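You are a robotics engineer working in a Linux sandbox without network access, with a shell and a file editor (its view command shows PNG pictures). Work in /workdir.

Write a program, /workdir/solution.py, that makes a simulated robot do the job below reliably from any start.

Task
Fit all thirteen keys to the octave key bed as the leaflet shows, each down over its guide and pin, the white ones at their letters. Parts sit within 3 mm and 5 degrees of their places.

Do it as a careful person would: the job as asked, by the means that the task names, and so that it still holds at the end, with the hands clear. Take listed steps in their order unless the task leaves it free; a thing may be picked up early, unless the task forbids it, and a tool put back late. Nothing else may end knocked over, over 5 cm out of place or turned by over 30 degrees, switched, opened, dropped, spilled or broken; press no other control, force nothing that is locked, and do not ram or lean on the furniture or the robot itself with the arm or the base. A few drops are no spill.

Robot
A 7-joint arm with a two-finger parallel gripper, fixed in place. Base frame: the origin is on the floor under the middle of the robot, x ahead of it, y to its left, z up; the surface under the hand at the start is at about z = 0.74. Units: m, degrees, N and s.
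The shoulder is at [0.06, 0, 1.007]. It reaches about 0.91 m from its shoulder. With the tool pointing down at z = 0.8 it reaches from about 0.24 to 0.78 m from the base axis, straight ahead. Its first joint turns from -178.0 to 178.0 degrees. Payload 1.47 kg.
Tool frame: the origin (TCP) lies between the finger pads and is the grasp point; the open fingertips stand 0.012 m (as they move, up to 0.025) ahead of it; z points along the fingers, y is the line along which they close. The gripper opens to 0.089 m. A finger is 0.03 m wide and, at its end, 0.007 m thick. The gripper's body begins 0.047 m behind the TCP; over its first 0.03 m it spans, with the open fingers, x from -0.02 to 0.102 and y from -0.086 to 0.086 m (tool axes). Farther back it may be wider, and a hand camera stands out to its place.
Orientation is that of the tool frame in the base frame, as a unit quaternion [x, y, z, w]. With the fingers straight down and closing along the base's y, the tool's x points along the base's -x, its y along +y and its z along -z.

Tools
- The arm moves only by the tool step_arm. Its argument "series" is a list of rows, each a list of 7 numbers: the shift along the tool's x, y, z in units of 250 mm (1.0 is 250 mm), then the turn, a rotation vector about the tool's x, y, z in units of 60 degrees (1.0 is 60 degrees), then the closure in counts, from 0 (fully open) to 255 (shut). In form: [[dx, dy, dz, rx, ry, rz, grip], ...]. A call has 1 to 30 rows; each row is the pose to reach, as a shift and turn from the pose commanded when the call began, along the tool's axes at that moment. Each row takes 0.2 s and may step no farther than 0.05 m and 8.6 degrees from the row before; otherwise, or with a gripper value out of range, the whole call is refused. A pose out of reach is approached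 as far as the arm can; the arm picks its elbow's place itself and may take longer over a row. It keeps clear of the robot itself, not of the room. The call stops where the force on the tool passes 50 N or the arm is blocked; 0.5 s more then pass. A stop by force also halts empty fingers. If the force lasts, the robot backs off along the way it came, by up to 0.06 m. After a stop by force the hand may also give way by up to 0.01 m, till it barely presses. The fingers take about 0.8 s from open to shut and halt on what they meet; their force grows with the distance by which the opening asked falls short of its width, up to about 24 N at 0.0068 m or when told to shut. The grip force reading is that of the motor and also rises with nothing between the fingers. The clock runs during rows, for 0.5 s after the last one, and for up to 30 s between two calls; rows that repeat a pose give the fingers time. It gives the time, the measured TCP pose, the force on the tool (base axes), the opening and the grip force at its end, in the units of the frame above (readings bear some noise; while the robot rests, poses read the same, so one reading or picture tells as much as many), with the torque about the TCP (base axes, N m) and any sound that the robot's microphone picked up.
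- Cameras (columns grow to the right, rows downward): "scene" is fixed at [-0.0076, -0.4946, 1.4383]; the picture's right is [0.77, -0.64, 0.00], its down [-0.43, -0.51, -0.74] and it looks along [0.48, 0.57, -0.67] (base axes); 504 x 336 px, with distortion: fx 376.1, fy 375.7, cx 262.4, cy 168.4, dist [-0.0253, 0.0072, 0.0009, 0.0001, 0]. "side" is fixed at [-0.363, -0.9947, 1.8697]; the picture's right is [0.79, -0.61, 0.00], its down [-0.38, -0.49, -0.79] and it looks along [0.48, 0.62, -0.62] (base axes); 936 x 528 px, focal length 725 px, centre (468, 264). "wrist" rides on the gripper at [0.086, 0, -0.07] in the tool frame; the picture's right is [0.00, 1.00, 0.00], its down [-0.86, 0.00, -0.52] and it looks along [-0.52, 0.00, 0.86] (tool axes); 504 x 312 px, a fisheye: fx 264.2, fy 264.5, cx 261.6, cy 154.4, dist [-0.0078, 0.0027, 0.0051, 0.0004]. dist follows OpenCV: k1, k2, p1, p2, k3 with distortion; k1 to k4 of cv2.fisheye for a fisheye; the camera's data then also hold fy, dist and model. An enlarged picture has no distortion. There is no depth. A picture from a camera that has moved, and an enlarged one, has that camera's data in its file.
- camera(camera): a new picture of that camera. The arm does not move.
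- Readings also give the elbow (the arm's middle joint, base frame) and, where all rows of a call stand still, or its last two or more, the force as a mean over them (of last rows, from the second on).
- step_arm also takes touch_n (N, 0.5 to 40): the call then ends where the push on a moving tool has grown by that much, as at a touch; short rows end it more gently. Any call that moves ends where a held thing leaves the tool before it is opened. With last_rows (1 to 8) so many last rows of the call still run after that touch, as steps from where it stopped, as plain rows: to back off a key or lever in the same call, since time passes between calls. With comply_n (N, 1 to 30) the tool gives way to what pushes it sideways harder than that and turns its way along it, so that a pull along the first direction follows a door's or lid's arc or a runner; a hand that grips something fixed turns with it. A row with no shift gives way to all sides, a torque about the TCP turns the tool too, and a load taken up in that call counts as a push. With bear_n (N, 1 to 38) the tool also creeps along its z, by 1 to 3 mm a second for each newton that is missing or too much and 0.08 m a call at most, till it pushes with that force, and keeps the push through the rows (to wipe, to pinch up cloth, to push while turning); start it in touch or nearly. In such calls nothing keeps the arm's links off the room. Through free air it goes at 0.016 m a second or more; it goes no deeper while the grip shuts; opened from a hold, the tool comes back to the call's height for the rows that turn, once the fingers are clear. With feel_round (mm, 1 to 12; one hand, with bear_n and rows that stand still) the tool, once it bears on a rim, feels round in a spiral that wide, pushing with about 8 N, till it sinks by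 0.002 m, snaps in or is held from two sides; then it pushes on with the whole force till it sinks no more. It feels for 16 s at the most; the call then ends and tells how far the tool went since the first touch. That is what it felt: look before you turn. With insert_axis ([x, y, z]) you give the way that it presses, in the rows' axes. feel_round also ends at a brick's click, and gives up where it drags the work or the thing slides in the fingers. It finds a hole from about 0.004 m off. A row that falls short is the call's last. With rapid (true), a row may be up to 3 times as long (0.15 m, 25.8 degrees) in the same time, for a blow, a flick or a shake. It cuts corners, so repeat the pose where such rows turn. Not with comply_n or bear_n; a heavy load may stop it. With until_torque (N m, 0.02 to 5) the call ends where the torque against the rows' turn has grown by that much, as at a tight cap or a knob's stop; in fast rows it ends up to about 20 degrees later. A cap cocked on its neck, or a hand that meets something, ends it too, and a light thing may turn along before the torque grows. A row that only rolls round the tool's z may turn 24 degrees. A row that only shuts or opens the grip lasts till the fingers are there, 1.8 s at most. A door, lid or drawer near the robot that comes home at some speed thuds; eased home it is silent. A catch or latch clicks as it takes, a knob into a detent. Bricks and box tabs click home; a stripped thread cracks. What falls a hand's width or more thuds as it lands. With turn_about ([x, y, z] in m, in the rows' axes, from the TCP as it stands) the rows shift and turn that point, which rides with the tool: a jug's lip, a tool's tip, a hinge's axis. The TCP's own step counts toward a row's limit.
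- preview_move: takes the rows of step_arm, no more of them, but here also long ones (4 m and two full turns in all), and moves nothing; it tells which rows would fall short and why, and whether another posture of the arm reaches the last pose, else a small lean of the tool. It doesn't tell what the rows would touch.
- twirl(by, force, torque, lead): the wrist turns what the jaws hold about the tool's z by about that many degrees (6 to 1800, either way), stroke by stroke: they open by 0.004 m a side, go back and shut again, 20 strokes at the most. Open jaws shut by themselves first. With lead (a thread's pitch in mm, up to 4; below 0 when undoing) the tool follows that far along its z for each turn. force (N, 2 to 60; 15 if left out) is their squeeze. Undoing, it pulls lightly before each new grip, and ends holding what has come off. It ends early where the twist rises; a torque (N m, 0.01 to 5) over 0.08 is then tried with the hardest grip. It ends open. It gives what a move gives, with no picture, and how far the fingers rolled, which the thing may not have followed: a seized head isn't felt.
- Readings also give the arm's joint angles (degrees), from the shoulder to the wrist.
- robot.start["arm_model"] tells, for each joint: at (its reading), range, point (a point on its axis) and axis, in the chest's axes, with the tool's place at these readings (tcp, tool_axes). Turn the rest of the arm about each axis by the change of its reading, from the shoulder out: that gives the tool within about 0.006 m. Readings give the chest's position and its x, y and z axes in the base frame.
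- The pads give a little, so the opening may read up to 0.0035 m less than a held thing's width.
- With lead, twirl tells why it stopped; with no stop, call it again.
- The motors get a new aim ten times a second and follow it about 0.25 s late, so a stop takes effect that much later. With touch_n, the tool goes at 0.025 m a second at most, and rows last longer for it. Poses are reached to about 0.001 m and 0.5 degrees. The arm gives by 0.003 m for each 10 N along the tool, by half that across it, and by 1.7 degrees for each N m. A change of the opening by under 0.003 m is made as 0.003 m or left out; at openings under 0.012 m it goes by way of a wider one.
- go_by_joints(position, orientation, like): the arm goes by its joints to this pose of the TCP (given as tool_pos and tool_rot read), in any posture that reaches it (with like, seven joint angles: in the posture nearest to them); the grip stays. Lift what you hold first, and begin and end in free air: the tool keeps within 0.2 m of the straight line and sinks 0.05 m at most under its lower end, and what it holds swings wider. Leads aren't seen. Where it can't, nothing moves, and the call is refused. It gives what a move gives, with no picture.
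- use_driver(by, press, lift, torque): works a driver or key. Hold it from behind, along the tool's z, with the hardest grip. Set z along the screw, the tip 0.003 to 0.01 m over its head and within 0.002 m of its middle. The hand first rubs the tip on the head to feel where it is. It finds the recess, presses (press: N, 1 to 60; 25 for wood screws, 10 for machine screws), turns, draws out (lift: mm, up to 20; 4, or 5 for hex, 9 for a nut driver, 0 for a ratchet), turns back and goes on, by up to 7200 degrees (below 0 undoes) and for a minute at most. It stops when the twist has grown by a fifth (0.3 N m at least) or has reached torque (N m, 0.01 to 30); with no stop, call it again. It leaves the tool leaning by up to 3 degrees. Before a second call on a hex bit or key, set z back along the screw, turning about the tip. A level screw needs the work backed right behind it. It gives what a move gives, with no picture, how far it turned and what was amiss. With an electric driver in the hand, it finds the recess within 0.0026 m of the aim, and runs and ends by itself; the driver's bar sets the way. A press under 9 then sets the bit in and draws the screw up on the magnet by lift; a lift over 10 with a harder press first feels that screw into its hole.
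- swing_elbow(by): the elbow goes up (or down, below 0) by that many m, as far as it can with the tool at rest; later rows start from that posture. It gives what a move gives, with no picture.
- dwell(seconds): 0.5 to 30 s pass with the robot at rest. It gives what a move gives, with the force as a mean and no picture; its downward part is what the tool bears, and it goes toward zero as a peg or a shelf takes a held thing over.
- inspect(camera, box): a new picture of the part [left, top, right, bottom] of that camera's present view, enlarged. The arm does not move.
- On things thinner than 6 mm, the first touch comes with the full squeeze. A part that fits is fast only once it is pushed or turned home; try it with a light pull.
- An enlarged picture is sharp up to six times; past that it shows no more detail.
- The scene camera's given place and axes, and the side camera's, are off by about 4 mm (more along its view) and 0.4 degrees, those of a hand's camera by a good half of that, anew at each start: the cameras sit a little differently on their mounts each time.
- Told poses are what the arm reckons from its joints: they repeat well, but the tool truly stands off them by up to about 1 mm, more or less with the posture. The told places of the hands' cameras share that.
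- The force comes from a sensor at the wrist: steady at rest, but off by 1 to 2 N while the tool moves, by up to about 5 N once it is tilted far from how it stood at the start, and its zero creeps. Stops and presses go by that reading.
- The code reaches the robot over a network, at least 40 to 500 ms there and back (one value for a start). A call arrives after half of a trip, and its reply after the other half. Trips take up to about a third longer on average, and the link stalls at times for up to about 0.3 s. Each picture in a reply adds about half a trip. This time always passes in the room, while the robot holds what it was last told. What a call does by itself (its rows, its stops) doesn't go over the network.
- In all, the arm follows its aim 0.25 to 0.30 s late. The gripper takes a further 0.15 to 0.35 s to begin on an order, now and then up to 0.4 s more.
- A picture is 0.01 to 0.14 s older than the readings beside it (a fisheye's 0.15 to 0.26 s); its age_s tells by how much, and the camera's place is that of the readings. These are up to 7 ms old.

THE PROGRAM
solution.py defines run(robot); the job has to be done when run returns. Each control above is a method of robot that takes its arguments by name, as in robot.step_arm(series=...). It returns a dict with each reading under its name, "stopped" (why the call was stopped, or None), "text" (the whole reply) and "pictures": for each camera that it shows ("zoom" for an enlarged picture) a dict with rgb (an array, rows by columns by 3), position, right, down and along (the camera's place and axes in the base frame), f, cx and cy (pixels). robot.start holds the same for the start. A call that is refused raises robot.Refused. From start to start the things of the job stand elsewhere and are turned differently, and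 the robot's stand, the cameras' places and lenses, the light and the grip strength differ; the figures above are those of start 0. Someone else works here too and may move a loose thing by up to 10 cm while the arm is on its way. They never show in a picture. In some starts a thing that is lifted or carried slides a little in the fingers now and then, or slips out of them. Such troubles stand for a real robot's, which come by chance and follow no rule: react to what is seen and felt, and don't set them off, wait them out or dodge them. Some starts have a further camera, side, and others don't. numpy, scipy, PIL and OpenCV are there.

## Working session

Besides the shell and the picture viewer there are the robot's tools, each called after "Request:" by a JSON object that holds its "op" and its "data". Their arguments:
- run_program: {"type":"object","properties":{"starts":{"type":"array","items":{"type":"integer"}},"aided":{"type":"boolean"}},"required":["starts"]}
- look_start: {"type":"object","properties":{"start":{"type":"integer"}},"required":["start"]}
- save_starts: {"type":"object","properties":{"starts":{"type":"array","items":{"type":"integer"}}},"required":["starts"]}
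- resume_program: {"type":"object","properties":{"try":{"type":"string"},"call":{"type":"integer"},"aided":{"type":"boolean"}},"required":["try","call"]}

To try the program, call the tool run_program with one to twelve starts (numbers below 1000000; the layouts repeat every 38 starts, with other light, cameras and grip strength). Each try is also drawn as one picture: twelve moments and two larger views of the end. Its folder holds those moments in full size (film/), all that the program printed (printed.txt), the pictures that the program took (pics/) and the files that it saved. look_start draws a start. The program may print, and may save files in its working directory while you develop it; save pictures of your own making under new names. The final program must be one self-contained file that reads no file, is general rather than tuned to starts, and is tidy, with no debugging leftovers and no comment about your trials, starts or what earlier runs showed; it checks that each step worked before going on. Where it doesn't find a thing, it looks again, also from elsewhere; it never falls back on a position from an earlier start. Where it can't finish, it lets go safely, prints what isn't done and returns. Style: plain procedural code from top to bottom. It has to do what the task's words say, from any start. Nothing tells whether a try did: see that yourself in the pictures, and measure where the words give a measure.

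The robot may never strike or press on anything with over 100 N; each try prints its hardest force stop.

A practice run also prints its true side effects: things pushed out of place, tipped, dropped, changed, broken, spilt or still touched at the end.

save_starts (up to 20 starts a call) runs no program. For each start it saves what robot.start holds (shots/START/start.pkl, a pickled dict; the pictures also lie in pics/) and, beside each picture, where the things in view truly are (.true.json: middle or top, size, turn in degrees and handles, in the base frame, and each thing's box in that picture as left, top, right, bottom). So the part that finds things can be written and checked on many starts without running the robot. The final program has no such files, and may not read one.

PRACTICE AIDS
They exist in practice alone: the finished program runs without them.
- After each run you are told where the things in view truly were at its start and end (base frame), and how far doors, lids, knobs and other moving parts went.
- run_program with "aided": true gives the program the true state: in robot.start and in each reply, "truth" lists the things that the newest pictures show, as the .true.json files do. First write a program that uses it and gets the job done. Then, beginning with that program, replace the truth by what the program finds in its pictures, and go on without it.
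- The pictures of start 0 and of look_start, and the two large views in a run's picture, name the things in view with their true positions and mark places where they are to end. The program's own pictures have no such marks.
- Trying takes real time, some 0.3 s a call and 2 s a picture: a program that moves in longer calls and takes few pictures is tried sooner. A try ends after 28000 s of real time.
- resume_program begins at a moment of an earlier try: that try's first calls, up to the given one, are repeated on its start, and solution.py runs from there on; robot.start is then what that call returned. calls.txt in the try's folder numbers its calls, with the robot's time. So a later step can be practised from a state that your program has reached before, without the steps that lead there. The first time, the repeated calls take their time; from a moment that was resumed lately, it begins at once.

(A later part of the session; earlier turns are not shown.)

```bash
cd /workdir && cat build.py && cat src/dbg.py && cat src/p1_models.py
```

```text
import sys,glob,re
def build(dev=True,parts=None):
    t=''.join(open(f).read() for f in sorted(glob.glob('/workdir/src/p[0-9]_*.py')) if parts is None or int(f.split('/')[-1][1]) in parts)
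    if dev: return t+'\n\n'+open('/workdir/src/dbg.py').read()
    return ''.join(l for l in t.splitlines(True) if not l.rstrip().endswith('#DBG')).rstrip()+'\n'
def load(parts=None):
    import types
    m=types.ModuleType('sol');src=build(True,parts);open('/tmp/sol_dev.py','w').write(src);exec(compile(src,'/tmp/sol_dev.py','exec'),m.__dict__);m._LOG['echo']=True;return m
if __name__=='__main__':
    t=build(len(sys.argv)<2);compile(t,'solution.py','exec');open('/workdir/solution.py','w').write(t);print(len(t.splitlines()),'lines')
import os, pickle, time
_LOG = {"f": None, "level": 1, "n": 0, "t0": time.time(), "echo": False}
np.set_printoptions(precision=2, suppress=True, linewidth=200)
def log(*a, level=1):
    if level > _LOG["level"]: return
    s = " ".join(f"{x:.2f}" if isinstance(x, (float, np.floating)) else str(x) for x in a)
    if _LOG["echo"]: print(s); return
    if _LOG["f"] is None: _LOG["f"] = open("log.txt", "w")
    r = world.get("reading") or {}
    _LOG["f"].write(f"[{r.get('t')}|{world.get('calls')}] {s}\n"); _LOG["f"].flush()
def overlay(view, items, sc=1.5):
    im = cv2.resize(np.uint8(255*(view["rgb"][:, :, ::-1]/255)**.8), None, fx=sc, fy=sc, interpolation=cv2.INTER_CUBIC)
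    for model, pose, solids in items:
        _, spots, normal, _ = seen_edges(view, model, pose, solids)
        if not len(spots): continue
        off, w = nearest_edges(view, spots, normal, 1.25)
        for p, ok in zip((spots + .5) * sc - .5, (abs(off) < .75) & (w > .15)):
            cv2.circle(im, (int(p[0] * 16), int(p[1] * 16)), 14, (0, 255, 0) if ok else (255, 0, 255), -1, cv2.LINE_AA, 4)
    return im
def keep(name, view, items=()):
    _LOG["n"] += 1
    os.makedirs("dbg", exist_ok=True)
    base = f"dbg/{_LOG['n']:03d}_{name.replace(' ', '_')}"
    cv2.imwrite(base + ".jpg", overlay(view, items))
    slim = {k: v for k, v in view.items() if k not in ("rgb", "log", "smooth", "slopes")}
    state = {k: world.get(k) for k in ("bed", "leaflet", "wall", "eye", "mount", "table", "doubt")}
    state["fitted"] = [s["name"] for s in world["fitted"]]
    state["loose"] = [(k["model"]["name"], k["pose"]) for k in world["loose"]]
    state["held"] = world["held"] and (world["held"]["model"]["name"], world["held"]["pose"])
    state["reading"] = {k: v for k, v in world["reading"].items() if k != "pictures"}
    pickle.dump((slim, [(m.get("name", "bed"), p, s) for m, p, s in items], state), open(base + ".pkl", "wb"))
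    log("kept", base)
"""Fit thirteen keys to the octave key bed, in the order of its leaflet.

Lengths are in mm and angles in degrees; poses are 4 x 4 matrices. Bed and key frames have
x to the player's right, y from the front to the pins and z up from the underside.
"""
import itertools

import cv2
import numpy as np
from numpy.linalg import inv, norm
from scipy.spatial.transform import Rotation

# ---------------------------------------------------------------- measures

PITCH = 165 / 7
WHITE_X = [(i - 3.5) * PITCH for i in range(8)]
SHARP_X = [-73.07, -44.79, -3.37, 23.57, 50.51]
WHITE_NAMES = ["low C", "D", "E", "F", "G", "A", "B", "high C"]
SHARP_NAMES = ["C sharp", "D sharp", "F sharp", "G sharp", "A sharp"]
TAILS = [(-11.3, 2.7), (-7.3, 7.3), (-2.7, 11.3), (-11.3, 1.65),
         (-8.4, 5.0), (-5.0, 8.4), (-1.65, 11.3), (-11.3, 11.3)]
DOT_COLOURS = [(.78, .16, .16), (.93, .50, .16), (.93, .80, .20), (.18, .58, .25),
               (.13, .62, .64), (.16, .28, .75), (.46, .20, .64), (.78, .16, .16)]
KEY_HEIGHT, SHARP_HEIGHT = 19.6, 31.0
FELT_Z, GUIDE_Z, PIN_Z, PIN_Y = 19.8, 34.3, 44.5, 52.03
LEAFLET_LEAN = 62.0

SHOULDER = np.array([60.0, 0.0, 1007.0])
ARM_SPAN, WRIST_BACK, WRIST_SIDE = 649.0, 246.8, 76.0
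FULL_OPENING = 88.8

world = {}


class Trouble(Exception):
    """A step that did not work."""


# ---------------------------------------------------------------- poses and solids

def shift(x=0.0, y=0.0, z=0.0):
    pose = np.eye(4)
    pose[:3, 3] = x, y, z
    return pose


def twist(six):
    pose = shift(*six[:3])
    pose[:3, :3] = Rotation.from_rotvec(six[3:], degrees=True).as_matrix()
    return pose


def untwist(pose):
    return np.r_[pose[:3, 3], Rotation.from_matrix(pose[:3, :3]).as_rotvec(degrees=True)]


def turn(axis, angle):
    return twist(np.r_[0, 0, 0, np.eye(3)["xyz".index(axis)] * angle])


def apply(pose, points):
    return np.asarray(points, float) @ pose[:3, :3].T + pose[:3, 3]


def heading(vector):
    return np.degrees(np.arctan2(vector[1], vector[0]))


def wrap(angle):
    return (angle + 180) % 360 - 180


def on_table(x, y, yaw):
    return shift(x, y, world["table"]) @ turn("z", yaw)


def grid(*axes):
    return np.stack(np.meshgrid(*axes, indexing="ij"), -1).reshape(-1, len(axes)).astype(float)


def spread(limit, step):
    count = int(round(limit / step))
    return np.arange(-count, count + 1) * step


def box(x0, x1, y0, y1, z0, z1):
    """A convex solid is six planes (a, b, c, d), with a x + b y + c z + d below 0 inside."""
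    return np.array([[-1, 0, 0, x0], [1, 0, 0, -x1], [0, -1, 0, y0],
                     [0, 1, 0, -y1], [0, 0, -1, z0], [0, 0, 1, -z1]], float)


def plane(normal, point):
    normal = np.array(normal) / norm(normal)
    return np.r_[normal, -normal @ point]


def placed_at(pose, solids):
    return np.reshape(solids, (-1, 6, 4)) @ inv(pose)


def joined(groups):
    return np.concatenate([np.zeros((0, 6, 4))] + list(groups))


def gap(points, solids):
    """For each point, a lower bound of its distance from the solids."""
    if not len(solids):
        return np.full(len(points), 1e3)
    planes = solids.transpose(1, 0, 2).reshape(-1, 4)
    heights = planes[:, :3] @ points.T + planes[:, 3:]
    return heights.reshape(6, len(solids), -1).max(0).min(0)


def blocked(points, eye, solids, skin=0.2):
    """For each point, whether the line from it to the eye passes through a solid."""
    if not len(solids):
        return np.zeros(len(points), bool)
    planes = solids.transpose(1, 0, 2).reshape(-1, 4)
    here = (planes[:, :3] @ points.T + planes[:, 3:] + skin).reshape(6, len(solids), -1)
    there = (planes[:, :3] @ eye + planes[:, 3] + skin).reshape(6, len(solids), 1)
    cross = here / (here - there + 1e-9)
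    enter = np.where(here > 0, np.where(there > 0, 2.0, cross), 0.0).max(0)
    leave = np.where(there > 0, np.where(here > 0, -1.0, cross), 1.0).min(0)
    return (enter < leave).any(0)


def shell(x0, x1, y0, y1, z0, z1, step):
    """Points on the faces of a box."""
    limits = np.array([[x0, x1], [y0, y1], [z0, z1]], float)
    points = grid(*[np.linspace(a, b, int(np.ceil(abs(b - a) / step)) + 1) for a, b in limits])
    return points[(np.isclose(points, limits[:, 0]) | np.isclose(points, limits[:, 1])).any(1)]


# ---------------------------------------------------------------- models of the things

def segment(start, end):
    """Edge samples are rows of a point and the edge's direction there."""
    start, end = np.array(start, float), np.array(end, float)
    length = norm(end - start)
    if length < 2:
        return np.zeros((0, 6))
    count = int(np.ceil(1.6 * np.sqrt(length)))
    margin = min(0.3, 1.6 / length)
    points = start + np.linspace(margin, 1 - margin, count)[:, None] * (end - start)
    return np.c_[points, np.tile((end - start) / length, (count, 1))]


def outline(corners, z):
    return np.vstack([segment((*a, z), (*b, z)) for a, b in zip(corners, corners[1:] + corners[:1])])


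def rectangle(x0, x1, y0, y1, z):
    return outline([(x0, y0), (x1, y0), (x1, y1), (x0, y1)], z)


def ring(x, y, z, radius, count):
    angles = np.arange(count) * 2 * np.pi / count
    cos, sin = np.cos(angles), np.sin(angles)
    return np.c_[x + radius * cos, y + radius * sin, z + 0 * cos, -sin, cos, 0 * cos]


def white_model(index):
    left, right = TAILS[index]
    top, hole = KEY_HEIGHT, ((left + right) / 2, 66.05)
    corners = [(-11.3, -75), (11.3, -75), (11.3, -27), (right, -27),
               (right, 75), (left, 75), (left, -27), (-11.3, -27)]
    posts = [(-11.3, -75), (11.3, -75), (left, 75), (right, 75)]
    edges = [outline(corners, 0), outline(corners, top), ring(0, -62.1, top, 6.95, 20),
             ring(*hole, top, 2.45, 10), ring(*hole, 0, 2.45, 10), rectangle(-9.3, 9.3, -73, -29, 0)]
    edges += [segment((*p, 0), (*p, top)) for p in posts]
    return {"name": WHITE_NAMES[index], "white": index, "edges": np.vstack(edges), "outer_only": None,
            "solids": np.array([box(-11.3, 11.3, -75, -27, 0, top), box(left, right, -30, 75, 0, top)]),
            "skin": np.vstack([shell(-11.3, 11.3, -75, -27, 0, top, 12), shell(left, right, -27, 75, 0, top, 12)]),
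            "corners": grid((-11.3, 11.3), (-75, 75), (0, top)),
            "hole": np.r_[hole, 0], "pocket": np.array([0, -67.7, 0]), "half_length": 75.0}


def sharp_model():
    low, top = KEY_HEIGHT, SHARP_HEIGHT
    inner = [ring(0, 41.4, low, 2.55, 12), ring(0, 41.4, 0, 2.55, 12),
             segment((-5.75, 50.4, low), (5.75, 50.4, low)), segment((-4.6, 33, top), (4.6, 33, top))]
    outer = [rectangle(-5.75, 5.75, -50.4, 50.4, 0), rectangle(-4.6, 4.6, -45.3, 33, top),
             segment((-5.75, -50.4, low), (5.75, -50.4, low))]
    for side in (-1, 1):
        x = 5.75 * side
        outer += [segment((x, -50.4, low), (x, 33, low)), segment((x, 33, low), (x, 50.4, low)),
                  segment((x, -50.4, 0), (x, -50.4, low)), segment((x, 50.4, 0), (x, 50.4, low)),
                  segment((x, -50.4, low), (4.6 * side, -45.3, top)), segment((x, 33, low), (4.6 * side, 33, top))]
    inner, outer = np.vstack(inner), np.vstack(outer)
    crown = box(0, 0, 0, 33, low - 0.6, top)
    crown[:3] = (plane((-11.4, 0, 1.15), (-5.75, 0, low)), plane((11.4, 0, 1.15), (5.75, 0, low)),
                 plane((0, -11.4, 5.1), (0, -50.4, low)))
    return {"name": "sharp", "white": None, "edges": np.vstack([inner, outer]),
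            "outer_only": np.r_[np.zeros(len(inner), bool), np.ones(len(outer), bool)],
            "solids": np.array([box(-5.75, 5.75, -50.4, 50.4, 0, low), crown]),
            "skin": shell(-5.75, 5.75, -50.4, 50.4, 0, top, 12),
            "corners": grid((-5.75, 5.75), (-50.4, 50.4), (0, top)),
            "hole": np.array([0, 41.4, 0]), "pocket": np.array([0, -43.2, 0]), "half_length": 50.4}


def bed_model():
    edges = [rectangle(-94.8, 94.8, 68.5, 110, 42)]
    solids = [box(-109.6, 109.6, -111.5, 110, 0, FELT_Z), box(-96.5, 96.5, -111.5, -91.4, 0, 24),
              box(-94.8, 94.8, 68.5, 110, 0, 42)]
    edges += [segment((-94, y, 24), (94, y, 24)) for y in (-111.5, -91.4)]
    for x0, x1 in ((-109.6, -96.6), (96.6, 109.6)):
        edges.append(rectangle(x0, x1, -112.2, 110.3, 28.4))
        solids.append(box(x0, x1, -112.2, 110.3, 0, 28.4))
    for x in WHITE_X:
        edges += [ring(x - 5.03, -101.75, 24.05, 4.08, 12),
                  rectangle(x - 8.3, x + 8.3, -85.75, -77.6, GUIDE_Z)[::2]]
        solids.append(box(x - 8.3, x + 8.3, -85.75, -77.6, 0, GUIDE_Z))
    for x in SHARP_X:
        edges.append(rectangle(x - 2.85, x + 2.85, -36.6, -28.6, GUIDE_Z)[::2])
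        solids.append(box(x - 2.85, x + 2.85, -36.6, -28.6, 0, GUIDE_Z))
    edges += [ring(29.93 + 6 * i, 77.16 + 6 * j, 42.05, 1.55, 4) for i in range(0, 10, 3) for j in range(0, 5, 2)]
    return {"edges": np.vstack(edges), "outer_only": None, "solids": np.array(solids),
            "pins": box(-89, 85, PIN_Y - 2, PIN_Y + 2, 0, PIN_Z),
            "corners": grid((-110, 110), (-112, 112), (20, 42))}


def leaflet_model():
    """The leaflet's frame lies in the middle of its foot line, with y towards its back."""
    board = turn("x", LEAFLET_LEAN)
    edges = np.vstack([rectangle(-210, 210, 3, 300, 0), rectangle(107, 196, 18, 112, 0),
                       segment((-203, 142, 0), (203, 142, 0))]
                      + [segment((u, 10, 0), (u, 270, 0)) for u in (-101.5, 0, 101.5)])
    wedge = box(-210, 210, 0, 195, 0, 266)
    wedge[2] = plane(board[:3, 2], (0, 0, 0))
    cells = grid((-152, -51, 51, 152), (62, 190), (0,))
    dark = grid((-16, 16), (-12, 12), (0,))
    light = np.array([(-46, 25, 0), (46, -35, 0), (-20, 58, 0), (20, 58, 0), (-25, -48, 0), (25, -48, 0)])
    return {"edges": np.c_[apply(board, edges[:, :3]), edges[:, 3:] @ board[:3, :3].T],
            "outer_only": None, "solids": wedge[None],
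            "spots": apply(board, (cells[:, None] + np.vstack([dark, light])).reshape(-1, 3))}


WHITES = [white_model(i) for i in range(8)]
SHARP, BED, LEAFLET = sharp_model(), bed_model(), leaflet_model()
SEATS = [{"name": name, "model": SHARP, "pose": shift(x, PIN_Y - SHARP["hole"][1], FELT_Z)}
         for name, x in zip(SHARP_NAMES, SHARP_X)]
SEATS += [{"name": model["name"], "model": model, "pose": shift(x, PIN_Y - model["hole"][1], FELT_Z)}
          for model, x in zip(WHITES, WHITE_X)]


def tip_depth(opening):
    """How far the fingertips stand ahead of the TCP."""
    return float(np.interp(opening, (0, 12, 23, 30, 37, 54, 72, 89), (24.5, 25.2, 25.3, 25.1, 24.5, 22.2, 18.2, 12.3)))


def finger_boxes(opening):
    tip, inner = tip_depth(opening), opening / 2
    half = [(-16, 16, inner, inner + 7, tip - 12, tip), (-16, 16, inner, inner + 13, tip - 38, tip - 11),
            (-14, 14, inner, inner + 20, tip - 54, tip - 36), (-8, 8, inner, inner + 36, tip - 64, tip - 46),
            (-8, 8, inner, inner + 49 - opening / 13, tip - 92, tip - 58)]
    return half + [(x0, x1, -y1, -y0, z0, z1) for x0, x1, y0, y1, z0, z1 in half]


BODY_POINTS = np.vstack([shell(*limits, 18) for limits in (
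    (-27, 27, -52, 52, -90, -42), (-37, 37, -52, 52, -180, -90), (-58, -33, -18, 18, -124, -82),
    (76, 110, -17, 17, -100, -64), (36, 84, -12, 12, -130, -92), (-38, 38, -38, 38, -290, -180))])


def hand_points(opening):
    fingers = [shell(*limits, 5 if limits[5] > -5 else 12) for limits in finger_boxes(opening)]
    return np.vstack(fingers + [BODY_POINTS])


def things(without=None, thin=False):
    """The solids on the table, but for one thing; with thin, the row of pins counts as one."""
    groups = [placed_at(key["pose"], key["model"]["solids"]) for key in world["loose"] if key is not without]
    if world["bed"] is not None:
        groups += [placed_at(world["bed"] @ seat["pose"], seat["model"]["solids"])
                   for seat in world["fitted"] if seat is not without]
        if without is not BED:
            groups.append(placed_at(world["bed"], BED["solids"]))
        if thin:
            groups.append(placed_at(world["bed"], BED["pins"]))
    if world["leaflet"] is not None and without is not LEAFLET:
        groups.append(placed_at(world["leaflet"], LEAFLET["solids"]))
    return joined(groups)
```

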